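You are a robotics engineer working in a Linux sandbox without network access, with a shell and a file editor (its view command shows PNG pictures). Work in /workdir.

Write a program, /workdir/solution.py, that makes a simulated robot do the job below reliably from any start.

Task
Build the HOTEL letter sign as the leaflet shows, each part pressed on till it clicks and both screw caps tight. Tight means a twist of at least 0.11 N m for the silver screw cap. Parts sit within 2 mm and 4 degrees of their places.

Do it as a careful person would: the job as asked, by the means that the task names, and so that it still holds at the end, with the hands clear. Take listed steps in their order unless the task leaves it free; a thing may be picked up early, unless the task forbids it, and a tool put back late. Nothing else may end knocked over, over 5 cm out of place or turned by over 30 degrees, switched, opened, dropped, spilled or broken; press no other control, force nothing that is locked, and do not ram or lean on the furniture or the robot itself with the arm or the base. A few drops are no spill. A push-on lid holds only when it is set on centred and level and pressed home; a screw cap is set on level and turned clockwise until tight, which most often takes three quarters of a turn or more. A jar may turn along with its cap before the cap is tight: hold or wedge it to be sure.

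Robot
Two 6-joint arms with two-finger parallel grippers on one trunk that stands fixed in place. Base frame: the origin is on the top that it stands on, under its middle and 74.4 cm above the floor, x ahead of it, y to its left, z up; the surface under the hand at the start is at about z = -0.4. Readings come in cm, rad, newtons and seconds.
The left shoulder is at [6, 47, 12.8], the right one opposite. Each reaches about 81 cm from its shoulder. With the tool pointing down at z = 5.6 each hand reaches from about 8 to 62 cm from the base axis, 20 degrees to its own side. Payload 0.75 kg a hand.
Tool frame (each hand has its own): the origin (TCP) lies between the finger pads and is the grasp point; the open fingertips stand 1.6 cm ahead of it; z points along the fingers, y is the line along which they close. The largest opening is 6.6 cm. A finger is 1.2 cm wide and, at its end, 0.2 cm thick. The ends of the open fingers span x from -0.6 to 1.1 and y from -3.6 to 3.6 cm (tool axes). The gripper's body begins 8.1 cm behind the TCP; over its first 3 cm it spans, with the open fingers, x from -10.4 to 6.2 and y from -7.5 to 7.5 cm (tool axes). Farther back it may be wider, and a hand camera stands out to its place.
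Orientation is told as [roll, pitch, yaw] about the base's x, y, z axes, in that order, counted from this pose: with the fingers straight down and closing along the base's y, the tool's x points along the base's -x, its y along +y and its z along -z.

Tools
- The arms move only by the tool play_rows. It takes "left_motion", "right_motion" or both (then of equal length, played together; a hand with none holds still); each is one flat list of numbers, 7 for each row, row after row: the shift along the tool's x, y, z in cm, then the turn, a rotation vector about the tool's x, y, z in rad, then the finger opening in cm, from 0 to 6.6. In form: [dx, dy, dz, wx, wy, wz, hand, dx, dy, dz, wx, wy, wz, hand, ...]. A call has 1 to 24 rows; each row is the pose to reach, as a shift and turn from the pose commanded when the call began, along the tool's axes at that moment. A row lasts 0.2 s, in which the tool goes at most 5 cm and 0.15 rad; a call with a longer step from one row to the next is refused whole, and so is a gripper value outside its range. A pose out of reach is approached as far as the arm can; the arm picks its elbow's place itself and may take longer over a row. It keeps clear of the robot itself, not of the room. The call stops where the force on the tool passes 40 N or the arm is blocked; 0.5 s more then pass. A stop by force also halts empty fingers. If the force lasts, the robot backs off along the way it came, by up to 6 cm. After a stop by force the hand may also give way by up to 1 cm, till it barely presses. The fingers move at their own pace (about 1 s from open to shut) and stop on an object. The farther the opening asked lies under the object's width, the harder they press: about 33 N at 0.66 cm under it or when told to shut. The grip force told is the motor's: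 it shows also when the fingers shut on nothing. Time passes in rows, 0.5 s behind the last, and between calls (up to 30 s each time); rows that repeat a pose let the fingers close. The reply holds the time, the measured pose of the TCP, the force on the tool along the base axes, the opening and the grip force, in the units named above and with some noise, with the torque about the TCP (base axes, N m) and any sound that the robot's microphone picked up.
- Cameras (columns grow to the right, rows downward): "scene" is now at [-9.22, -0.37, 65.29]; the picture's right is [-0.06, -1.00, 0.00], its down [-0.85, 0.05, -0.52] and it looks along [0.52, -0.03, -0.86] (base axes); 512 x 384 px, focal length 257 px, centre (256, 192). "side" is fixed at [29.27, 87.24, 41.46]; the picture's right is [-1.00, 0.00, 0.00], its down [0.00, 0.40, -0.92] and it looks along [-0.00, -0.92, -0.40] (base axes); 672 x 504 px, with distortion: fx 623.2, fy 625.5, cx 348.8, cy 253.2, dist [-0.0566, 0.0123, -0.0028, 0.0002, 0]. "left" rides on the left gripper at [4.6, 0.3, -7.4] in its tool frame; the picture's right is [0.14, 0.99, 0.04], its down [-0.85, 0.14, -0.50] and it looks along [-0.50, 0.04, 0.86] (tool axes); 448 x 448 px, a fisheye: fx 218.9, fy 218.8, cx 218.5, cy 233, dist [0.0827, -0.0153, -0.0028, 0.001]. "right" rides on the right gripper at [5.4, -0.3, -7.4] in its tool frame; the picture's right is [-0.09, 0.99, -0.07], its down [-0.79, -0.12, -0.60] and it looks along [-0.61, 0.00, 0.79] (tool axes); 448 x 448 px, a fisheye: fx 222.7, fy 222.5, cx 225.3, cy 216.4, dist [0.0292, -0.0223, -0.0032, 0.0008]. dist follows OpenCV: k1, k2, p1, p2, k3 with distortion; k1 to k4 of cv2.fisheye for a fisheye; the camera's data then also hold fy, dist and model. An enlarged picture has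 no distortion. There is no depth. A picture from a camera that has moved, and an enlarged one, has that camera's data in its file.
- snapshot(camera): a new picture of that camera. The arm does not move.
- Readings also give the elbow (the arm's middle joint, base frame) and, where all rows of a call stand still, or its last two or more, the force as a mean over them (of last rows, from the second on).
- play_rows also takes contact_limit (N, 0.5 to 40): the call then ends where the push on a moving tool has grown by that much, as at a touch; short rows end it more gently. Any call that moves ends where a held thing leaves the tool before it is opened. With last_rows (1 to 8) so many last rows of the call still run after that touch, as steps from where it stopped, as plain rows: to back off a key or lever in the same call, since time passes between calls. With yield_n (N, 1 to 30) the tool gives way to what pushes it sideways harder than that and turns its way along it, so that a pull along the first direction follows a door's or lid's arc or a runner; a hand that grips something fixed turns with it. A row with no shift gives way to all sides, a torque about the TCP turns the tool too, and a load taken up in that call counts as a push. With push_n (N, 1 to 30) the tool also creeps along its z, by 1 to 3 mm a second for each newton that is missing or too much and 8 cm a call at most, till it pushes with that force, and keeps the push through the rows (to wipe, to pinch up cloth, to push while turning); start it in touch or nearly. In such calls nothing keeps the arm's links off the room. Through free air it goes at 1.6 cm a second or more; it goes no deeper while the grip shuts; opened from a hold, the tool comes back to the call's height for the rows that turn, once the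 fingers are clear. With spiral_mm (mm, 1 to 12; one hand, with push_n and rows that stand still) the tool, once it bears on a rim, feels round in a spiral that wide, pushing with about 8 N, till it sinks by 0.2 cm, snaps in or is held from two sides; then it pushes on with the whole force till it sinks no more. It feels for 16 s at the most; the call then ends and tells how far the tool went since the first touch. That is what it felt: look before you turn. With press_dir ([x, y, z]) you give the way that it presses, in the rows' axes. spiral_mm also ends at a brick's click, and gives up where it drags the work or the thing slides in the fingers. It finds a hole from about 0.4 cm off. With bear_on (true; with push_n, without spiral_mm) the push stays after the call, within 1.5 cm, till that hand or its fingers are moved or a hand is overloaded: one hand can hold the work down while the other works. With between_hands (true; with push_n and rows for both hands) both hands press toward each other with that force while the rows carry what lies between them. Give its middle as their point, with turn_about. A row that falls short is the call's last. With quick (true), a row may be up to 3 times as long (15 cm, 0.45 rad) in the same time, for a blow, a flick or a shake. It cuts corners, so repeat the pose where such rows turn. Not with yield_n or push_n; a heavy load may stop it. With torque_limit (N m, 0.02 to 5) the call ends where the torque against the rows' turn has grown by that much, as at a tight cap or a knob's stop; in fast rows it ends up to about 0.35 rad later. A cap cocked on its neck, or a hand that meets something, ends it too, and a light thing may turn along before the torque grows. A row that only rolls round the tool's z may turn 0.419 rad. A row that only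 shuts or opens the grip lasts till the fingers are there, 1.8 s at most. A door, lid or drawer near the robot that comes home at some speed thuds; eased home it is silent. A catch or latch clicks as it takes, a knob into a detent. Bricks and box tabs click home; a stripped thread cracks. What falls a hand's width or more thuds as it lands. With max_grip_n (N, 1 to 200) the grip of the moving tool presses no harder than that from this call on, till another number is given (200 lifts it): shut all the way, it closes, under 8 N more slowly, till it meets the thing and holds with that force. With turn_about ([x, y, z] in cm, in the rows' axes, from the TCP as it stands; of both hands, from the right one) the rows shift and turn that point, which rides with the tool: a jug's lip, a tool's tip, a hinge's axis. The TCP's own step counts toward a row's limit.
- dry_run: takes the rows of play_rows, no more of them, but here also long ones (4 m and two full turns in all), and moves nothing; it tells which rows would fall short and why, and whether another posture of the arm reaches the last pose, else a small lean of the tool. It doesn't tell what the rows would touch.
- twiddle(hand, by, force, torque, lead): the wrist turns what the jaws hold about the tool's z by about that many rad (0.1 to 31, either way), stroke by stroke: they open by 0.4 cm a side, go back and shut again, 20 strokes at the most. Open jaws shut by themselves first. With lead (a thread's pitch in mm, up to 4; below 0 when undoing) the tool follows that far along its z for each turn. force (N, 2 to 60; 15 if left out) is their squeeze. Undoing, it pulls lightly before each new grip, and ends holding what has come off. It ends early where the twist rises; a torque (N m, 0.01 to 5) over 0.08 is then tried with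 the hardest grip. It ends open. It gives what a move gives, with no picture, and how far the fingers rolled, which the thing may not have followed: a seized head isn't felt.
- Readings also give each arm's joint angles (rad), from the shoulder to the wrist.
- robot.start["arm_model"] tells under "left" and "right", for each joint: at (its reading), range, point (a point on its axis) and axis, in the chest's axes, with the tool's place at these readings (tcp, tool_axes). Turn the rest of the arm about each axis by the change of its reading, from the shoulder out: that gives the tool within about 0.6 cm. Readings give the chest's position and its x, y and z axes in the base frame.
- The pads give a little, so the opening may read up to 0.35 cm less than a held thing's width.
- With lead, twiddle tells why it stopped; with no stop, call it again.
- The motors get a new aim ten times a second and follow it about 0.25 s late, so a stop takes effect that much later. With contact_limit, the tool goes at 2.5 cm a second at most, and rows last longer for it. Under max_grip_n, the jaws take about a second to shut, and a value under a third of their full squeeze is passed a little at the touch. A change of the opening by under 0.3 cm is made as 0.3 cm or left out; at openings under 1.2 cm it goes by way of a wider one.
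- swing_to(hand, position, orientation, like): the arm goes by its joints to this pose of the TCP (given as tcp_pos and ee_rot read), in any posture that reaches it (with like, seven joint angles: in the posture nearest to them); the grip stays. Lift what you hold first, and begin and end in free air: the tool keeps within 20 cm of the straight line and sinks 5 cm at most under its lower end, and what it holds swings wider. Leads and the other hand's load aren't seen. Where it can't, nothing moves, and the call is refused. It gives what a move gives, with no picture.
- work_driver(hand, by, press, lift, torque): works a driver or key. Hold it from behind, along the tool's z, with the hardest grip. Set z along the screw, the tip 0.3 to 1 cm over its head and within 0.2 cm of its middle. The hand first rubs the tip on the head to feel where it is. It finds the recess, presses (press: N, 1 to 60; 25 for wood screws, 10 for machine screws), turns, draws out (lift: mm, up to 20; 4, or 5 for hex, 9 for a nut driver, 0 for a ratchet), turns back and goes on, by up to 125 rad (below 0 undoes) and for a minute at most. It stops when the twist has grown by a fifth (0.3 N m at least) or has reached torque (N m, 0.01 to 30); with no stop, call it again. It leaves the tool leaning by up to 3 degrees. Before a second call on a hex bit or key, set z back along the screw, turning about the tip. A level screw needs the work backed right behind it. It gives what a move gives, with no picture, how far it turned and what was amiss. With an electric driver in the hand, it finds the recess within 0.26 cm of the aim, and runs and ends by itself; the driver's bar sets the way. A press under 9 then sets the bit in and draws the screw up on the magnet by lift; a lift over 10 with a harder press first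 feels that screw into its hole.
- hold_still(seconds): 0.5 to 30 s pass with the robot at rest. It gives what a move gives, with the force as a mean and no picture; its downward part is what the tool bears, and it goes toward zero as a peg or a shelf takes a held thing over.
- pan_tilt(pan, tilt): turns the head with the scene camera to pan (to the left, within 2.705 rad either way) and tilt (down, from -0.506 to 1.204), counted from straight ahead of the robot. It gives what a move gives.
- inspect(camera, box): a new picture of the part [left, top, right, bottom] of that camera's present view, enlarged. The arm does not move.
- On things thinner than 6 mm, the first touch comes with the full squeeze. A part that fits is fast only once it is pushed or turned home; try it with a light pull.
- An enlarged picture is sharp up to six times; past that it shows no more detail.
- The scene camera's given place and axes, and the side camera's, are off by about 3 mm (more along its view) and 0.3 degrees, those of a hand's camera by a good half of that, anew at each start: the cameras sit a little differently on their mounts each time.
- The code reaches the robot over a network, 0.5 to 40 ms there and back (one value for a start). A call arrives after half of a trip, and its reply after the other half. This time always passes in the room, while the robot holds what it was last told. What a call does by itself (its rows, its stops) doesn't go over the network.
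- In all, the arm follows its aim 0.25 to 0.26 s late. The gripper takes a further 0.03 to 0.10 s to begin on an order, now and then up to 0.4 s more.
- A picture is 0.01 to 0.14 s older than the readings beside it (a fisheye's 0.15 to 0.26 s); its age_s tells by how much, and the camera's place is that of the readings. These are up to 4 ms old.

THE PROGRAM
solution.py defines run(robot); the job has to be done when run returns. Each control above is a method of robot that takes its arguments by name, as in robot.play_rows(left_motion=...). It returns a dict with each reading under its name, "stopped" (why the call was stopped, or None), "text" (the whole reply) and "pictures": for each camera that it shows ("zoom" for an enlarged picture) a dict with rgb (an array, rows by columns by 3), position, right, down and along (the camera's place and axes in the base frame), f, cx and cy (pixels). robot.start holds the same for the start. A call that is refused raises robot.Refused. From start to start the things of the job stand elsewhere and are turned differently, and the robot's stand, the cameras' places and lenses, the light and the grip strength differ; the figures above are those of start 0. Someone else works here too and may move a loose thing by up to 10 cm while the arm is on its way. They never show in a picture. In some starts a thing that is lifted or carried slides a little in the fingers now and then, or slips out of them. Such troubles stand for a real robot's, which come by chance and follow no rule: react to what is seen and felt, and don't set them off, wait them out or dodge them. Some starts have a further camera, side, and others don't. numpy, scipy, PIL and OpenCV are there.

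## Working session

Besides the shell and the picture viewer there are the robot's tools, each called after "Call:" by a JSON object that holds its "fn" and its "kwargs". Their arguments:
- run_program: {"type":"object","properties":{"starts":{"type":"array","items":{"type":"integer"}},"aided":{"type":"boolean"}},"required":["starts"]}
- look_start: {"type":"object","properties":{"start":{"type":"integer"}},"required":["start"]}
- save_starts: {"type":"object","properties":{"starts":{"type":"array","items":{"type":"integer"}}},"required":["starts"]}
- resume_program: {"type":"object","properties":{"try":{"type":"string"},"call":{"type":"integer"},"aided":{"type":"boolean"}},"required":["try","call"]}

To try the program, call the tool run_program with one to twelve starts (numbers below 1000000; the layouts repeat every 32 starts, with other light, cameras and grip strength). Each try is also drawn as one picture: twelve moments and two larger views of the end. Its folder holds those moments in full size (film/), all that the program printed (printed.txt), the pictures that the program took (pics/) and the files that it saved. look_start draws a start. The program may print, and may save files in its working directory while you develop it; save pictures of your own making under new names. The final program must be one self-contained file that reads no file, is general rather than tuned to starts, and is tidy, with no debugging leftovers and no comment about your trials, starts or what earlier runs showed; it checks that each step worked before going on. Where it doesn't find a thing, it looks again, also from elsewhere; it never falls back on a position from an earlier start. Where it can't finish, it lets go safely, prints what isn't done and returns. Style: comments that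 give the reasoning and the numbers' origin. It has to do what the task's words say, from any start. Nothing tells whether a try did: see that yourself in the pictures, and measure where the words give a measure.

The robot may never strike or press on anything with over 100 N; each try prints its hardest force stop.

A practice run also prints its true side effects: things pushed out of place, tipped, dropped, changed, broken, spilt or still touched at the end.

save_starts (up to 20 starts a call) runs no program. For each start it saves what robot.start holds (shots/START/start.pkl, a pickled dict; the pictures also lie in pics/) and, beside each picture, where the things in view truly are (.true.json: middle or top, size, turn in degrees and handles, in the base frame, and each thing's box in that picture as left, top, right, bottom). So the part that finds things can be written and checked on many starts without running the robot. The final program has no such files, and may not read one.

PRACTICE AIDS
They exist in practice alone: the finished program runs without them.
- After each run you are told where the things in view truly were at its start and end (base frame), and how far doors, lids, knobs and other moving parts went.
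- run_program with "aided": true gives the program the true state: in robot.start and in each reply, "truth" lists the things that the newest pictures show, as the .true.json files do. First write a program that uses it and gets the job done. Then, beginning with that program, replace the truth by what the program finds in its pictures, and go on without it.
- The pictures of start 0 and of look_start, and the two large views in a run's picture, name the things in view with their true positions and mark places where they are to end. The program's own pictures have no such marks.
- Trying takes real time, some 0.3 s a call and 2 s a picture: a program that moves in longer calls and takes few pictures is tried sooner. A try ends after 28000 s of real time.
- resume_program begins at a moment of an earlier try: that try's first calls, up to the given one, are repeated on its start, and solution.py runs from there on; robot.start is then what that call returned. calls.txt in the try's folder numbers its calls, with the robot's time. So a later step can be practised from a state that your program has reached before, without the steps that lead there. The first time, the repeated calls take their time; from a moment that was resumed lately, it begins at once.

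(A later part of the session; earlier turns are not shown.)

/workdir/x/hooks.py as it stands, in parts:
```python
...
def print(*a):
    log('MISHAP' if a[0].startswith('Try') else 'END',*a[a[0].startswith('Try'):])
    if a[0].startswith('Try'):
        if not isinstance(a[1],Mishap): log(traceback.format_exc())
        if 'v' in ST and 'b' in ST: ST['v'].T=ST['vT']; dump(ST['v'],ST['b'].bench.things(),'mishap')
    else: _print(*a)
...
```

```bash
cd /workdir && ls && wc -l src/*.py && cat src/f_survey.py
```

```text
build.py
cal.pkl
cal.sh
cal2.pkl
cal3.pkl
chk
crop
crop2
dev.py
ed.py
ends.py
lg
log.txt
mont.py
ms
o1
o2
p1.py
pics
plates.pkl
runs
seg
settle.txt
shots
solution.py
src
src_019
src_022
src_025
src_029
src_032
src_036
src_043
st.py
start0
stats.py
t1.py
t10.py
t11.py
t12.py
t13.py
t14.py
t15.py
t16.py
t17.py
t18.py
t19.py
t2.py
t20.py
t21.py
t22.py
t23.py
t24.py
t25.py
t26.py
t27.py
t28.py
t29.py
t3.py
t30.py
t31.py
t32.py
t33.py
t34.py
t35.py
t36.py
t37.py
t38.py
t39.py
t4.py
t40.py
t41.py
t42.py
t43.py
t44.py
t45.py
t46.py
t47.py
t48.py
t49.py
t5.py
t50.py
t51.py
t52.py
t53.py
t54.py
t55.py
t56.py
t57.py
t58.py
t59.py
t6.py
t60.py
t61.py
t62.py
t7.py
t8.py
t9.py
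v
worlds.pkl
x
   167 src/a_geom.py
   304 src/b_shapes.py
   170 src/c_fit.py
   160 src/d_chain.py
   270 src/e_arm.py
   205 src/f_survey.py
   280 src/g_bench.py
   256 src/h_plan.py
   283 src/i_job.py
   206 src/j_run.py
  2301 total


# --------------------------------------------------------------------------
# Finding things with the scene camera
# --------------------------------------------------------------------------

TABLE_Z = -0.4                                     # roughly, as the task gives it
MAT_Z = 0.8                                        # the wooden mat's thickness
BENCH = np.array([(68, 60, 3), (68, -56, 3), (4, 36, 0), (4, -36, 0), (30, 66, 0), (30, -60, 0)])
SIDES = [pose(turn=np.pi / 2 * np.array(quarters)) for quarters in  # the six ways to lie
         ((0, 0, 0), (0, 1, 0), (1, 0, 0), (0, -1, 0), (-1, 0, 0), (2, 0, 0))]


def panorama(robot):
    """Enlarged pictures of the whole bench, joined to one of about 15 px/cm."""
    whole = View(robot.snapshot(camera="scene")["pictures"]["scene"])
    size = np.array(whole.rgb.shape[1::-1])
    tile = size / min(6, 1150 / whole.f[0])
    corners = np.clip(whole.project(BENCH), 0, size)
    low, high = corners.min(0), corners.max(0)
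    lefts, tops = (np.linspace(low[k], high[k] - tile[k], int(np.ceil((high - low)[k] / tile[k])))
                   for k in (0, 1))
    return joined([robot.inspect(camera="scene", box=[x, y, x + tile[0], y + tile[1]])
                   ["pictures"]["zoom"] for y in tops for x in lefts])


def joined(tiles):
    """The tiles share their camera and differ only in where its axis meets them."""
    centres = np.array([(tile["cx"], tile["cy"]) for tile in tiles])
    shifts = centres.max(0) - centres
    size = np.int32(shifts.max(0) + np.shape(tiles[0]["rgb"])[1::-1])
    total = 0
    for tile, shift in zip(tiles, shifts):
        rgb = np.asarray(tile["rgb"], np.float32)
        total = total + cv2.warpAffine(np.dstack([rgb, np.ones_like(rgb[..., 0])]),
                                       np.c_[np.eye(2), shift], size)
    view = View(dict(tiles[0], cx=centres[:, 0].max(), cy=centres[:, 1].max(),
                     rgb=total[..., :3] / np.maximum(total[..., 3:], 1e-6)))
    view.usable = cv2.erode(np.uint8(total[..., 3] > 0.5), np.ones((5, 5)), borderValue=0)
    return view


def find_plate(view):
    """The plate's pose and the kit's scale, or None. Also levels the view by the plate."""
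    r, g, b = cv2.split(cv2.GaussianBlur(view.rgb, (0, 0), 1))
    blue = np.uint8((b > 1.25 * r) & (b > 1.15 * g))
    outlines = cv2.findContours(blue, cv2.RETR_EXTERNAL, cv2.CHAIN_APPROX_NONE)[0]
    if not outlines:
        return None
    top = TABLE_Z + MAT_Z + SIZE["plate_z"]
    rim = view.on_level(max(outlines, key=cv2.contourArea)[:, 0], top)
    (x, y), (a, b), angle = cv2.minAreaRect(np.float32(rim[:, :2]))
    # One picture can't tell a small plate from a far one, so a plate of medium
    # size is fitted at the distance where it looks right, and then slid along
    # the line of sight, and scaled, until it lies on the mat.
    eye = view.T[:3, 3]
    middle = eye + ((x, y, top) - eye) * (2 * SIZE["plate_x"] + 0.3) / max(a, b)
    yaw = np.radians(angle if a > b else angle + 90)
    shape, fits = plate_shape().done(), []
    for turn in (0, np.pi):
        plate = Body(shape, flat(*middle, yaw + turn))
        plate.T = fit_body(view, plate, [], spread((0.3, 0.3, 0.8), 0.005, view.T)).T
        fits.append(fit_body(view, plate, [], spread(0.3, 0.01)))
    fit = max(fits, key=lambda f: f.score)
    if fit.score < 0.7:
        return None
    view.T = levelled(fit.T) @ inv(fit.T) @ view.T
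    eye = view.T[:3, 3]
    scale = (top - eye[2]) / (fit.T[2, 3] - eye[2])
    return flat(*(eye + scale * (fit.T[:3, 3] - eye)), yaw_of(fit.T)), scale


def surroundings(plate, scale):
    """Boxes round the table, the wall behind it, the leaflet, the head's pole and the arms' feet."""
    def solid(T, *sides):
        return Body(Shape(1).box(*sides).done(), T, "room")
    table = raised(plate, -(SIZE["plate_z"] + SIZE["mat_z"]) * scale)
    leaflet = plate @ pose((0, SIZE["leaflet_y"] * scale, -1.3), (-SIZE["leaflet_lean"], 0, 0))
    x = SIZE["leaflet_x"] * scale
    things = [solid(table, -120, 120, -60, 80, -5, 0), solid(table, -120, 120, 45, 80, 0, 38),
              solid(leaflet, -x, x, 0, 8, -5, 31),
              solid(pose(), -6, 5.5, -5.5, 5.5, -2, 3), solid(pose(), -12, 2.5, -3, 3, 0, 20)]
    # A foot is a thin octagon, 20 cm across, with a turret of 14 cm on it. The
    # shoulder above that always turns its narrow side to the hand.
    for side, (x, y) in itertools.product((-47, 47), ((10.2, 4.6), (7.4, 7.4), (4.6, 10.2))):
        things += [solid(pose((6, side, 0)), *np.multiply((-x, x, -y, y), share), -2, top)
                   for share, top in ((1, 0.4), (0.68, 8), (0.35, 18))]
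    return things


def tints(rgb, grey):
    """How much (0 to 1) colours look like each kind of part, given the table's grey.

    In logarithms, green over blue is 0.2 to 0.4 on the mat and above 0.65 on a
    face; red over green exceeds that by 0.4 on the bar, even under glare; red over
    blue is about 0.5 on the mat, -0.5 on the plate, and near 0 on white, grey or silver.
    """
    r, g, b = np.moveaxis(np.log((rgb + 10) / (grey + 10)), -1, 0)
    red = ramp(r - g - np.clip(g - b, 0, 0.25), 0.2, 0.45)
    plain = ramp(np.maximum(abs(r - b - 0.03), abs(r - g)), 0.38, 0.2)
    yellow = ramp(g - b, 0.42, 0.6) * (1 - red)
    wood = (r > b) * (1 - red - yellow)            # which a cap mirrors
    return dict(bar=red, face=yellow, block=plain, module=np.maximum(plain, 0.5 * yellow),
                cap=np.maximum(plain, 0.6 * wood))


def resting_turns(kind, letter, usual):
    """Orientations to try: on the faces a part is laid out on, or on the others."""
    # Of the letters, only an L has another outline when it lies upside down.
    first, then, step = dict(module=((0, 1, 3), (2,), 10), bar=((0,), (1,), 2), cap=((0,), (1,), 180 if usual else 12)
                             ).get(kind, ((0,), range(1, 5 + (letter == "L")), 6))
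    yaws = np.radians(np.arange(0, 360 if letter in ("T", "E", "L") else 180, step))
    return [flat(0, 0, 0, yaw) @ SIDES[i] for i in (first if usual else then) for yaw in yaws]


class Survey:
    """Searches a panorama for parts: first coarsely in a view from straight above."""

    DENSITY, TILE, MARGIN = 5, 70, 56              # px/cm; px; px, for half a bar

    def __init__(self, view, mat, level, grey):
        self.view, self.mat, self.level = view, mat, level
        eye = view.T[:3, 3]
        # 70 x 140 cm of the table, and the margin.
        size = np.array([10, 5]) * self.TILE + 2 * self.MARGIN
        cx, cy = size / 2 + self.DENSITY * (np.array([4, 36]) - eye[1::-1])
        self.above = View(dict(rgb=np.zeros((1, 1, 3)), position=eye, right=(0, -1, 0),
                               down=(-1, 0, 0), along=-UP, cx=cx, cy=cy,
                               f=self.DENSITY * (eye[2] - level)))
        self.floor = self.above.on_level(np.stack(np.meshgrid(*map(np.arange, size)), -1), level)
        pixels = view.project(self.floor)
        rgb = view.sample(pixels, cv2.GaussianBlur(view.rgb, (0, 0), 1.0))
        self.free = view.shows(pixels)
        self.field = edge_field(rgb, 0.5, 0.025)
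        self.tints = tints(rgb, grey)

    def covers(self, points):
        """The parts are laid out on or by the mat. Under 8 px/cm, a module can't be told from clutter."""
        return (self.mat.distance(points) < 17) & (norm(points - self.view.T[:3, 3]) < self.view.f[0] / 8)

    def rule_out(self, bodies, supports=()):
        """Blanks what the bodies hide, their edges, and those of what a part may lie on."""
        edges = self.above.project(visible_edges(self.view, [*bodies, *supports], spacing=1)[0])
        for pixel in np.int32(edges.round()):
            cv2.circle(self.field, pixel, 2, 0, -1)
        points = self.floor[self.free] + 0.1 * UP
        self.free[self.free] = ~np.concatenate([hidden(self.view.T[:3, 3], part, bodies)
                                                for part in np.array_split(points, 20)])

    def clutter(self):
        """Where things lie that are too large for parts: over 3 cm wide and 90 cm2."""
        odd = (self.tints["block"] < 0.8) | (cv2.blur(norm(self.field), (11, 11)) > 0.3)
        odd &= self.free & (self.mat.distance(self.floor) > 1)
        odd = cv2.morphologyEx(np.uint8(odd), cv2.MORPH_OPEN, np.ones((3 * self.DENSITY,) * 2))
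        labels = cv2.connectedComponents(odd)[1]
        odd &= (np.bincount(labels.ravel()) > 90 * self.DENSITY ** 2)[labels]
        return cv2.dilate(odd, np.ones((7, 7)))

    def guesses(self, part, usual):
        """Poses at which the part's outline and colour fit, best first."""
        free = self.free & self.covers(self.floor)
        tint = np.where(free, self.tints[part.kind], 0.3).astype(np.float32)
        field = self.field * free[..., None]
        n, found = self.TILE, []
        yellow = cv2.dilate(np.float32(self.tints["face"] * free), np.ones((3, 3)))
        maps = np.stack([field[..., 0], field[..., 1], tint, yellow])
        windows = np.lib.stride_tricks.sliding_window_view(maps, (n, n), (1, 2))
        busy = (tint > 0.7) & (norm(field) > 0.15)
        turns = resting_turns(part.kind, part.letter, usual)
        for top, left in itertools.product(*(range(self.MARGIN, side - self.MARGIN, n)
                                             for side in tint.shape)):
            if busy[top - 10:top + n + 10, left - 10:left + n + 10].sum() < 10:
                continue
            middle = np.array([left, top]) + n // 2
            poses, scores = [], []
            for turn in turns:
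                height = self.level - apply(turn, part.shape.points)[:, 2].min()
                poses.append(pose(self.above.on_level(middle, height)) @ turn)
                layers, spots, weights = self._template(part.at(poses[-1]))
                spots = np.clip(spots - n // 2, 0, np.subtract(tint.shape[::-1], n))
                scores.append(np.tensordot(weights, windows[layers, spots[:, 1], spots[:, 0]], 1))
            which, best = np.argmax(scores, 0), np.max(scores, 0)
            for row, column in np.argwhere(best == cv2.dilate(best, np.ones((9, 9)))):
                found.append((best[row, column], (left + column, top + row), poses[which[row, column]]))
        found.sort(key=lambda guess: -guess[0])
        kept = []
        for _, pixel, T in found[:120]:
            T = pose(self.above.on_level(pixel, T[2, 3]), T[:3, :3])
            if self.covers(T[:3, 3]) and all(norm(gap(T, other)) > 0.8 for other in kept):
                kept.append(T)
        return kept

    def _template(self, body):
        """Which of the maps to read where, and with what weight: edges, the body's
        colour, and LEDs, which are all that sets a module off from the grey table."""
        shape, R, points = body.shape, body.T[:3, :3], body.points()
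        front = np.einsum("nfi,ni->nf", shape.normals @ R.T, self.above.T[:3, 3] - points) > 0
        keep = np.flatnonzero((front[:, 0] != front[:, 1]) | front.all(1) & (shape.kinds == OUTER))
        keep = keep[np.linspace(0, len(keep) - 1, 60).astype(int)]
        pixels, along = in_picture(self.above, points[keep], unit(shape.tangents[keep] @ R.T))
        inside = self.above.project(apply(body.T, shape.core[:16]))
        leds = self.above.project(points[shape.kinds == PRINTED][::4])
        counts = [60, 60, len(inside), len(leds)]
        return (np.repeat(range(4), counts), np.int32(np.vstack([pixels, pixels, inside, leds]).round()),
                np.float32(np.r_[doubled(along).T.ravel() / 60, np.repeat([1 / len(inside), 0.08], counts[2:])]))
```

```bash
cd /workdir && ls runs/045_start169 | head -30; ls runs/045_start169/pics | head; cat runs/045_start169/printed.txt | head -20
```

```text
calls.txt
film
film.png
log.txt
pics
printed.txt
settle.txt
solution.py
000_left.json
000_left.png
000_right.json
000_right.png
000_scene.json
000_scene.png
000_side.json
000_side.png
002_left.json
002_left.png
Not done: module 1, module 2, module 3, module 4, module 5, block 1, block 2, block 3, block 4, block 5, face 1, face 2, face 3, face 4, face 5, bar 1, cap 1, cap 2
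```

View /workdir/runs/045_start169/pics/000_scene.png

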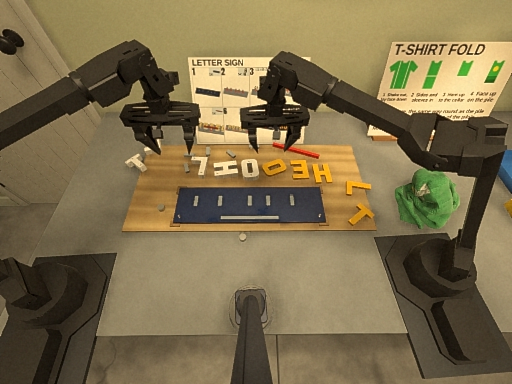

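```bash
cd /workdir && cat runs/045_start169/log.txt | head -30; cat runs/045_start169/calls.txt | cut -c1-150 | head -70; cat src/g_bench.py
```

```text
   5 MISHAP the plate is nowhere to be seen
  13 MISHAP the plate is nowhere to be seen
  20 MISHAP the plate is nowhere to be seen
  28 MISHAP the plate is nowhere to be seen
  35 MISHAP the plate is nowhere to be seen
  43 MISHAP the plate is nowhere to be seen
  51 MISHAP the plate is nowhere to be seen
  58 MISHAP the plate is nowhere to be seen
  66 MISHAP the plate is nowhere to be seen
  74 MISHAP the plate is nowhere to be seen
  81 MISHAP the plate is nowhere to be seen
  89 MISHAP the plate is nowhere to be seen
  97 MISHAP the plate is nowhere to be seen
 104 MISHAP the plate is nowhere to be seen
 112 MISHAP the plate is nowhere to be seen
 120 MISHAP the plate is nowhere to be seen
 128 MISHAP the plate is nowhere to be seen
 136 MISHAP the plate is nowhere to be seen
 145 MISHAP the plate is nowhere to be seen
 153 MISHAP the plate is nowhere to be seen
 161 MISHAP the plate is nowhere to be seen
 169 MISHAP the plate is nowhere to be seen
 177 MISHAP the plate is nowhere to be seen
 185 MISHAP the plate is nowhere to be seen
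 193 MISHAP the plate is nowhere to be seen
 201 MISHAP the plate is nowhere to be seen
 209 MISHAP the plate is nowhere to be seen
 217 MISHAP the plate is nowhere to be seen
 225 MISHAP the plate is nowhere to be seen
 233 MISHAP the plate is nowhere to be seen
1 1.0 s hold_still
2 1.1 s snapshot
3 2.1 s hold_still
4 2.1 s snapshot
5 3.9 s swing_to
6 5.7 s swing_to
7 6.8 s pan_tilt
8 6.8 s snapshot
9 6.9 s inspect
10 6.9 s inspect
11 6.9 s inspect
12 7.0 s inspect
13 7.0 s inspect
14 7.0 s inspect
15 7.1 s inspect
16 7.1 s inspect
17 7.1 s inspect
18 7.2 s inspect
19 7.2 s inspect
20 7.2 s inspect
21 8.8 s pan_tilt
22 8.8 s snapshot
23 8.8 s inspect
24 8.9 s inspect
25 8.9 s inspect
26 8.9 s inspect
27 9.0 s inspect
28 9.0 s inspect
29 9.0 s inspect
30 9.1 s inspect
31 9.1 s inspect
32 9.2 s inspect
33 9.2 s inspect
34 9.2 s inspect
35 10.8 s pan_tilt
36 10.8 s snapshot
37 10.9 s inspect
38 10.9 s inspect
39 10.9 s inspect
40 11.0 s inspect
41 11.0 s inspect
42 11.0 s inspect
43 11.1 s inspect
44 11.1 s inspect
45 11.1 s inspect
46 11.2 s inspect
47 11.2 s inspect
48 11.2 s inspect
49 12.4 s swing_to
50 13.2 s swing_to
51 14.3 s pan_tilt
52 14.4 s snapshot
53 14.4 s inspect
54 14.4 s inspect
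55 14.5 s inspect
56 14.5 s inspect
57 14.5 s inspect
58 14.6 s inspect
59 14.6 s inspect
60 14.6 s inspect
61 14.7 s inspect
62 14.7 s inspect
63 14.7 s inspect
64 14.8 s inspect
65 16.2 s pan_tilt
66 16.2 s snapshot
67 16.2 s inspect
68 16.3 s inspect
69 16.3 s inspect
70 16.3 s inspect


# --------------------------------------------------------------------------
# What is known about the bench
# --------------------------------------------------------------------------

KINDS = ("bar", "block", "face", "module", "cap")  # in the order of search: least mistakable first
KIT = ([("bar", "")] + [(kind, letter) for kind in ("block", "face") for letter in LETTERS]
       + [("module", "")] * 5 + [("cap", "")] * 2)


def rolled(T, quarters):
    """A module's or bar's pose, turned about its long axis."""
    return T @ pose(turn=(0, quarters * np.pi / 2, 0))


def grey_patches(view, grey):
    """Places on the bench that look grey or white, and their colours."""
    points = Relief.points(0)[120:560:12, 120:1000:12]
    colours = view.sample(view.project(points))
    plain = tints(colours, grey)["block"] > 0.99
    return points[plain], colours[plain]


class Bench:
    """The plate, its surroundings, and the loose and the seated parts."""

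    def __init__(self, view, plate, scale):
        self.scale, self.shapes = scale, kit_shapes(scale)
        self.plate = Body(self.shapes["plate", ""], plate, "plate")
        self.mat = Body(self.shapes["mat", ""], plate, "mat")
        self.room = surroundings(plate, scale)
        self.loose, self.seated, self.refuted = [], [], []
        self.level = plate[2, 3] - SIZE["plate_z"] * scale
        self.grey = np.median(view.sample(view.project(np.linspace((9, -30, 0), (9, 30, 0), 60))), 0)
        self.patches, self.colours = grey_patches(view, self.grey)
        self.floor = Relief(-9, [self.mat] + self.room).heights
        self.cluttered = 0
        survey = self.search(view, KINDS[:3])
        pixels = survey.above.project(Relief.points(self.level))
        self.cluttered = survey.above.sample(pixels, survey.clutter())

    def sign(self, but=None):
        return [body for body in [self.plate] + self.seated if body is not but]

    def things(self, but=None):
        return self.sign(but) + [part for part in self.loose if part is not but]

    def relief(self, but=None):
        """What a hand has to clear. Other people's things are taken to be 4 cm high."""
        return Relief(self.floor + 4 * self.cluttered, self.things(but))

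    def grey_in(self, view):
        """The table's grey as a view would show it: each camera has its own colour cast."""
        pixels = view.project(self.patches)
        pairs = np.array([view.sample(pixels), self.colours]) + 10
        new, old = pairs[:, view.shows(pixels) & (abs(pairs - 160) < 95).all((0, 2))]
        gain = np.median(unit(new / old), 0) if len(new) > 10 else np.ones(3)
        return (self.grey + 10) * gain / gain[1] - 10

    def missing(self):
        keys = list(KIT)
        for part in self.loose + self.seated:
            keys.remove((part.kind, part.letter))
        return keys

    def free_seats(self, part):
        """The poses in which a part might stick in the sign, after a vain try or a fall."""
        taken = [other.seat for other in self.seated if other.kind == part.kind]
        numbers = [LETTERS.index(part.letter)] if part.letter else range(KIT.count((part.kind, "")))
        # A module may also lie on one edge in its slot.
        rolls = dict(module=(0, 0.5, 1.5, 2, 2.5, 3.5), bar=(0, 2)).get(part.kind, (0,))
        return [rolled(T, quarters) for i in numbers if i not in taken
                for T in seats_of(self, part.kind, i) for quarters in rolls]

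    def review(self, view):
        """Checks in a new panorama where everything is, and forgets what isn't there."""
        fit = fit_body(view, self.plate, self.things(self.plate), spread((0.3, 0.3, 0.01), (1e-4, 1e-4, 0.01)))
        if fit.score > 0.7:
            for part in self.seated:
                part.T = fit.T @ inv(self.plate.T) @ part.T
            self.plate.T = fit.T
        suspects = [part for part in self.seated if part.was_fast and not part.fast]
        if suspects or len(self.seated) == len(KIT):
            for part in [part for part in self.seated if self.is_gone(view, part)]:
                self.seated.remove(part)
                for suspect in suspects if part.fast else ():
                    suspect.fast = True
        found = [self.find_again(view, part) for part in self.loose]
        self.loose = apart([pair for pair in found if pair[1] > least_score(pair[0].kind)], 0)

    def is_gone(self, view, part):
        """Whether a part should show in its seat and doesn't; there it would score over 0.75."""
        others = self.things(part)
        return (len(own_edges(view, part, others)[0]) > 30
                and fit_body(view, part, others, spread(0.1, 0.02)).score < 0.6)

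    def unseat(self, part):
        self.seated.remove(part)
        self.loose.append(part)

    def find_again(self, view, part):
        """Like identify. A part left at its seat is more likely stuck in it than lying on it."""
        others = self.things(part)
        ground = Relief(self.floor, others)
        found, score = self.identify(view, part, others, ground)
        if part.seat is not None or score < least_score(part.kind) + 0.1:
            propped, better = self.identify(view, part, others, None)
            if better > score + (0.1 if part.seat is None else -0.05):
                # If a loose part seems to reach into the ground, it is nearer than it seems.
                sunk = ground.under(propped.points()).min() - propped.points()[:, 2].min()
                lift = view.rising(propped.T) * max(sunk, 0) * (part.seat is None)
                return propped.at(pose(lift) @ propped.T), better
        return found, score

    def search(self, view, kinds=KINDS):
        """Looks for the missing parts: lying as usual, then on other faces. Only then
        does it take doubtful finds, and last of all parts that are propped up."""
        survey = Survey(view, self.mat, self.level, self.grey_in(view))
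        found = collections.defaultdict(list)
        survey.rule_out(self.loose + self.room, self.sign() + [self.mat])
        survey.free &= Relief(self.cluttered, []).under(survey.floor) == 0
        for way, kind in itertools.product(("usual", "other", "doubtful", "propped"), kinds):
            least = least_score(kind) + 0.12 * (way in ("usual", "other"))
            while True:
                for key in dict.fromkeys(self.missing()):
                    if key[0] == kind and way != "doubtful":
                        found[kind] += self.try_guesses(survey, key, way)
                # An L is most of a T or an E, so a spot goes to the letter that fits best.
                known = len(self.loose)
                for part, score in sorted(found[kind], key=lambda pair: -pair[1]):
                    if (kind, part.letter) in self.missing():
                        self.loose += apart([(part, score)], least, self.loose)
                if len(self.loose) == known:
                    break
                survey.rule_out(self.loose[known:])
        return survey

    def try_guesses(self, survey, key, way):
        """Fits a part at the survey's guesses until it has enough sure finds. Gives (part, score) pairs."""
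        part, others, found = Body(self.shapes[key], None, *key), self.things(), []
        ground = None if way == "propped" else Relief(self.floor, others)
        tries = dict(module=100, cap=30).get(part.kind, 8) if ground else 8
        twins = [apply(body.T, body.shape.core) for body in others if (body.kind, body.letter) == key]
        for T in survey.guesses(part, way != "other")[:tries] + self.free_seats(part) * (way == "usual"):
            # Twice not there for the hand camera: something else looks like the part.
            if sum(other == key and norm(T[:3, 3] - spot) < 1.5 for other, spot in self.refuted) < 2:
                guess, score = self.identify(survey.view, part.at(T), others, ground)
                if part.letter and way == "usual" and 0.45 < score < 0.78:
                    guess, score = self.find_again(survey.view, guess)  # a mere corner may be on the mat
                # Odd poses have to fit better, and so do finds on top of other parts' edges.
                perched = guess.points()[:, 2].min() > self.plate.T[2, 3] + 0.5
                # A find that hides a known part of its kind is that part, taken to be nearer.
                if all(hidden(survey.view.T[:3, 3], core, [guess]).mean() < 0.4 for core in twins):
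                    found.append((guess, score - 0.1 * (way != "usual") - 0.1 * perched))
            if len(apart(found, 0.8, self.loose)) == self.missing().count(key) and part.letter not in ("T", "L"):
                break
        return found

    def refute(self, part):
        self.loose.remove(part)
        self.refuted.append(((part.kind, part.letter), part.T[:3, 3]))

    def identify(self, view, part, others, ground):
        """Fits a part near where it is thought to lie, on the ground if one is given, and
        settles which way up it is. Gives the part as found and a score from 0 to 1."""
        seats = [raised(T, 0.1) for T in self.free_seats(part) if norm((T - part.T)[:3, 3]) < 2]

        def fitted(T):
            if ground:
                fit = fit_resting(view, part.at(T), others, ground)
            else:
                # Propped up, its ends may be 5 mm off in any direction.
                levers = norm(part.shape.half * (1 - np.eye(3)))
                fit = fit_body(view, part.at(T), others, spread(0.25, np.minimum(0.25, 0.5 / levers), T))
            for seat in sorted(seats, key=lambda seat: norm(gap(seat, T)))[:1]:
                roll = 0.1 if part.kind == "module" else 0.02
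                sunk = fit_body(view, part.at(seat), others, spread((0.15, 0.15, 0.1), (0.02, roll, 0.01), seat))
                # In its seat a part scores over 0.75, though a pose on top of the seat may look as good.
                if sunk.score > max(0.72, fit.score - 0.12):
                    return sunk
            return fit

        fit, tops = fitted(part.T), part.tops
        if part.kind == "bar" or part.kind == "module" and 0.55 < fit.score < 0.8 and tops[0] <= 0:
            other = fitted(rolled(part.T, 1))
            if other.score > fit.score + 0.05 * tops[0]:
                fit, tops = other, np.zeros(4)
        if part.kind == "module":
            tops = seen_leds(view, part.at(fit.T), others, self.scale)
            # Unless seen otherwise, the LEDs are not underneath: that way it would rock.
            quarters = np.argmax(tops - [0.7 * (rolled(fit.T, k)[2, 2] < -0.7) for k in range(4)])
            if quarters:
                fit, tops = fitted(rolled(fit.T, quarters)), np.roll(tops, -quarters)
            if seats and tops[0] < 0.7:
                fit.score -= 0.17                  # but for the LEDs, an empty slot scores up to 0.82
        part = part.at(fit.T)
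        part.tops = tops
        core = apply(part.T, part.shape.core)
        pixels = view.project(core[~hidden(view.T[:3, 3], core, others)])
        tint = tints(view.sample(pixels[view.shows(pixels)]), self.grey_in(view))[part.kind]
        # From close by, edges tell more than colours do: the hand's shade is lit by the mat.
        coloured = max(ramp(tint.sum() / (len(tint) + 1), 0.2, 0.6), 0.8 * (norm((part.T - view.T)[:3, 3]) < 18))
        # Any bundle of long lines fits most of a module's edges, but not its ends.
        return part, fit.score * coloured * ramp(fit.count, 5, 20) * ramp(fit.worst, 0.15, 0.5)


def least_score(kind):
    """Parts score over 0.8 and chance under 0.65, but a cap mirrors the ground and shows faintly."""
    return 0.55 if kind == "cap" else 0.68


def apart(found, least, known=()):
    """Of (part, score) pairs, the good parts that overlap no known or better one, best first."""
    parts = []
    for part, score in sorted(found, key=lambda pair: -pair[1]):
        points = np.vstack([part.points(), apply(part.T, part.shape.core)])
        if score > least and all(other.distance(points).min() > -0.2 for other in [*known, *parts]):
            parts.append(part)
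    return parts


def seen_leds(view, module, others, scale):
    """Updates what is known of a module's faces. The LEDs are yellower than what is on
    either side of them: by 11 % at least even under glare, still by 5 % seen edge on."""
    eye, tops = view.T[:3, 3], module.tops.copy()
    spots = scale * np.array([(x, side * SIZE["led_y"] + y, SIZE["module_z"] / 2 + 0.06)
                              for side in (-1, 1) for y in (-0.6, -0.12, 0.12, 0.6)
                              for x in (-0.15, 0, 0.15)])
    for k in range(4):
        T = rolled(module.T, k)
        points = apply(T, spots)
        pixels = view.project(points)
        clear = (view.shows(pixels) & ~hidden(eye, points, others)).reshape(2, -1).all(1)
        r, g, b = np.log(view.sample(pixels).reshape(2, 4, 3, 3).mean(2) + 10).T
        if clear.any():
            yellow = ([-0.5, 0.5, 0.5, -0.5] @ ((r + g) / 2 - b))[clear].min()
            facing = T[:3, 2] @ unit(eye - points.mean(0))
            if yellow > 0.035 + 0.025 * max(facing, 0):
                tops[k] += ramp(facing, -0.12, 0.2) * (1 - tops[k])
            else:
                tops[k] -= ramp(facing, 0, 0.3) * (1 + tops[k])
    return tops


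def fit_resting(view, body, others, ground, shift=0.25, turn=0.07):
    """Fits a part that lies on something, level or tipped over an edge.

    A picture tells distance poorly, so the part is slid along the line of
    sight until it touches the ground.
    """
    def outline(T):
        # Shrunk a little, so that what merely stands beside it doesn't count.
        arms = body.shape.points[::2] @ T[:3, :3].T
        return arms - 0.2 * unit(arms * [1, 1, 0])

    def grounded(T):
        ways = np.arange(-3, 6, 0.02)[:, None] * view.rising(T)
        points = T[:3, 3] + outline(T) + ways[:, None]
        return pose(ways[((ground.under(points) > points[..., 2]).sum(1) <= 1).argmax()]) @ T

    T = grounded(levelled(body.T))
    arms = outline(T)
    heights = ground.under(T[:3, 3] + arms)
    fit = fit_body(view, body.at(T), others, spread((shift, shift, 0.01), (0.003, 0.003, turn)))
    if np.ptp(heights) > 0.2:
        # It takes the slope that lets its centre of mass lie lowest; that is near its middle.
        slopes = np.mgrid[-0.6:0.61:0.03, -0.6:0.61:0.03].reshape(2, -1).T
        middle = (heights - arms[:, 2] - slopes @ arms[:, :2].T).max(1)
        # It looks the same if its points rise along the line of sight, which turns it as well.
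        yaws = np.cross(arms, view.rising(T))[:, 2] @ arms[:, :2] / (arms[:, :2] ** 2).sum()
        yaw = yaws @ np.cross(gap(T, body.T)[3:], UP)[:2]
        for a, b in {tuple(slopes[np.argmin(middle + slopes @ arm[:2] * 0.3)]) for arm in arms[::9]}:
            if np.hypot(a, b) > 0.05:
                start = grounded(moved(T, np.r_[0, 0, 0, b, -a, yaw + yaws @ (a, b)]))
                tipped = fit_body(view, body.at(start), others, spread((shift, shift, 0.01), (0.05, 0.05, turn)))
                tipped.score -= 0.02
                fit = max(fit, tipped, key=lambda f: f.score)
    fit.T = grounded(fit.T)
    return fit
```

```bash
cd /workdir && python3 -c "
import cv2, numpy as np, glob
im=cv2.imread('runs/045_start169/pics/000_scene.png')[...,::-1].astype(float)
print(im[208:212,200:300].mean((0,1)), im[260:270,150:350].mean((0,1)))
"; cat src/j_run.py; ls shots | wc -l; ls shots | tr '\n' ' '
```

```text
[60.055 61.825 70.305] [164.427  148.3405 112.376 ]


# --------------------------------------------------------------------------
# The job
# --------------------------------------------------------------------------

# The leaflet's steps after the first (the plate lies in its stops): which parts, and how many.
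STEPS = dict(module=5, block=5, face=5, bar=1, cap=2)
# A part takes two to five actions, an upside-down bar ten. After so many in vain, the job is given up.
PATIENCE = 50


class Job:
    """Decides what to do next from what is known, so it can go on after any mishap."""

    def __init__(self, robot):
        self.robot = Listener(robot)
        self.arms = [Arm(self.robot, "left"), Arm(self.robot, "right")]
        self.bench = self.camera = self.fitter = None
        # In turn, so that a false find (a lamp mirrored in the plate) doesn't keep it from the others.
        self.lookouts = itertools.cycle(itertools.product(self.arms, ((42, 32), (24, 40), (38, 10), (15, 12))))

    def open_seats(self):
        done = [(part.kind, part.seat) for part in self.bench.seated if part.fast] if self.bench else []
        return [(kind, i) for kind in STEPS for i in range(STEPS[kind]) if (kind, i) not in done]

    def begin(self):
        """Clears the view, and finds the plate and the parts."""
        for arm in self.arms:
            arm.swing(arm.chain.angles(arm.rest))
        for pan, tilt in ((0, 1.0), (0.2, 0.9), (-0.2, 1.1)):
            self.robot.pan_tilt(pan=pan, tilt=tilt)
            view = panorama(self.robot)
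            plate = find_plate(view)
            if plate:
                self.bench, self.camera = Bench(view, *plate), view.T
                self.bench.search(view)
                self.fitter = Fitter(self.robot, self.arms, self.bench)
                return
        raise Mishap("the plate is nowhere to be seen")

    def survey(self):
        self.fitter.use(None)
        view = panorama(self.robot)
        view.T = self.camera
        self.bench.review(view)
        self.bench.search(view)

    def look_around(self):
        """Looks for missing parts again, and then with the hand cameras from all over the bench."""
        bench = self.bench
        self.survey()
        for _ in range(8):
            if bench.missing():
                arm, (x, y) = next(self.lookouts)
                self.fitter.use(arm)
                spot = (x, y * np.sign(arm.chain.shoulder[1]), bench.level + 14)
                arm.travel(pose(spot, DOWN), bench.relief(), WIDEST)
                bench.search(arm.look(bench.things() + [bench.mat]))
        if bench.missing():
            bench.refuted.clear()
            raise Mishap("a part is nowhere to be seen")

    def recover(self):
        """Sets down what is held, draws the arms in and looks over the bench anew."""
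        fitter = self.fitter
        if not fitter:
            return
        if fitter.arm:
            fitter.arm.shunned.append(fitter.arm.T)
        # Unless seen to be gone, what has come loose is under the uppermost part next to the hand.
        uppermost = {(part.kind == "bar", part.seat): part for part in self.bench.seated
                     if part.fast and part.kind != "cap"}
        tips = np.array([apply(arm.T, TIP) for arm in self.arms])
        for part in sorted(uppermost.values(), key=lambda part: part.distance(tips).min())[:self.robot.pops]:
            part.fast, part.was_fast, part.doubts = False, True, 0
        self.robot.pops = 0
        for arm in sorted(self.arms, key=lambda arm: arm.held is not None):
            if arm.held or norm((arm.T - arm.rest)[:3, 3]) > 5:
                fitter.arm = arm
                if arm.stops > 2:
                    # Its own way out is barred again and again, so the robot is to find one.
                    arm.stops = 0
                    arm.swing(arm.chain.angles(arm.rest))
                if arm.held in self.bench.loose and arm.width > 0.5:
                    arm.go([raised(arm.T, 2)])
                    arm.swing(arm.q)
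                    fitter.put_away()
                else:
                    arm.release()
                    arm.swing(arm.q)
                fitter.use(None)
        self.survey()

    def choose(self):
        """The next part and its seat, from the pairing that needs the fewest regrasps."""
        bench, kind = self.bench, self.open_seats()[0][0]
        numbers = [i for other, i in self.open_seats() if other == kind]
        parts = [part for part in bench.loose if part.kind == kind]
        costs = np.full((len(parts), len(numbers)), 100.0)
        for (j, part), (k, i) in itertools.product(enumerate(parts), enumerate(numbers)):
            if part.letter in ("", LETTERS[i]):
                costs[j, k] = min(4, direct_cost(bench, self.arms, part, seats_of(bench, kind, i)))
        j, k = min(zip(*linear_sum_assignment(costs)), key=lambda pair: costs[pair])
        return parts[j], numbers[k]

    def move(self, part, number=None):
        """Brings a part one move nearer to the seat with that number or, with none, out of the way."""
        bench, fitter = self.bench, self.fitter
        moves = next_moves(bench, self.arms, part, [] if number is None else seats_of(bench, part.kind, number))
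        if not moves:
            bench.refute(part)
            raise Mishap("there is no way to grasp the " + part.kind)
        if not fitter.take(moves[0]):
            return
        move = moves[-1]
        if len(moves) > 1:
            fitter.hand_over(moves[0].target, move)
        if move.last:
            self.robot.clicks = 0
            fitter.insert(move.target)
            part.T, part.seat, part.was_fast, part.doubts = move.target, number, False, 0
            bench.loose.remove(part)
            bench.seated.append(part)
            if part.kind != "cap":
                move.arm.release()
        else:
            fitter.carry(raised(move.target, 2))
            fitter.check_hold()
            fitter.set_down(move.target)

    def fasten(self, parts):
        """Makes the last of these seated parts fast; any others lie under it."""
        robot, fitter, part = self.robot, self.fitter, parts[-1]
        home = robot.clicks >= len(parts) and part.kind != "cap"
        if not home and (part.doubts >= 2 or robot.clicks < len(parts) - 1):
            self.bench.unseat(part)
            if part.kind != "bar" or not part.bottomed:
                raise Mishap("the part has to come out again")
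            # Down on the groove's floor with no click: it is upside down.
            part.T, part.tops = rolled(part.T, 2), np.array([1, -1, -1, -1])
        elif part.kind == "cap":
            home = fitter.screw_on(part)
        elif not home:
            fitter.press_home(part, len(parts))
            home = robot.clicks >= len(parts)
            if not home and part.doubts >= 2 and part.bottomed and part.was_fast:
                home = fitter.stands_out(part) < 0.07
            seen = fitter.seen_in_seat(part) if home and part.kind == "block" else None
            if seen is not None:
                # A block may sit a degree askew, which is more than its face's play.
                part.T = moved(part.T, gap(part.T, seen) * [1, 1, 0, 0, 0, 1])
        if home:
            robot.clicks = 0
            for part in parts:
                part.fast = True
            for arm in self.arms:
                arm.shunned.clear()
            if not self.open_seats():
                self.survey()

    def advance(self):
        """Does the next thing that the first open step needs."""
        bench = self.bench
        if not bench:
            return self.begin()
        for arm in self.arms:
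            if not arm.calibrated:
                self.fitter.calibrate(arm)
        unfastened = [part for part in bench.seated if not part.fast]
        unfastened = [part for part in unfastened if part.kind != "cap"] or unfastened
        if unfastened:
            part, number = unfastened[-1], unfastened[-1].seat
        elif any(part.kind == self.open_seats()[0][0] for part in bench.loose):
            part, number = self.choose()
        else:
            return self.look_around()
        in_place = part.at(seats_of(bench, part.kind, number)[0])
        for other in bench.loose:
            if other is not part and in_place.distance(other.points()).min() < (0.5 if unfastened else 1):
                return self.move(other)
        return self.fasten(unfastened) if unfastened else self.move(part, number)


def run(robot):
    job, trouble = Job(robot), False
    actions = collections.Counter()
    while max(actions.values(), default=0) < PATIENCE + 5:
        still_open = len(job.open_seats())
        actions[still_open] += 1
        try:
            if trouble:
                job.recover()
                trouble = False
            if still_open and actions[still_open] <= PATIENCE:
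                job.advance()
            else:
                if job.fitter:
                    job.fitter.use(None)
                break
        # numpy raises the other two where a picture or a plan leaves nothing to compute with.
        except (Mishap, ValueError, IndexError) as mishap:
            print("Trying anew:", mishap)
            trouble = True
    todo = [f"{kind} {i + 1}" for kind, i in job.open_seats()]
    print("Not done: " + ", ".join(todo) if todo else "The sign is built.")
94
0 1 10 100 101 102 103 104 105 106 107 108 109 11 110 111 112 113 114 115 116 117 118 119 12 120 121 122 123 124 125 126 127 13 135 14 140 15 16 17 18 19 2 20 21 22 23 24 25 26 27 28 29 3 30 31 4 5 6 67 69 7 70 71 72 73 74 75 76 77 78 79 8 80 81 82 83 84 85 86 87 88 89 9 90 91 92 93 94 95 96 97 98 99 
```

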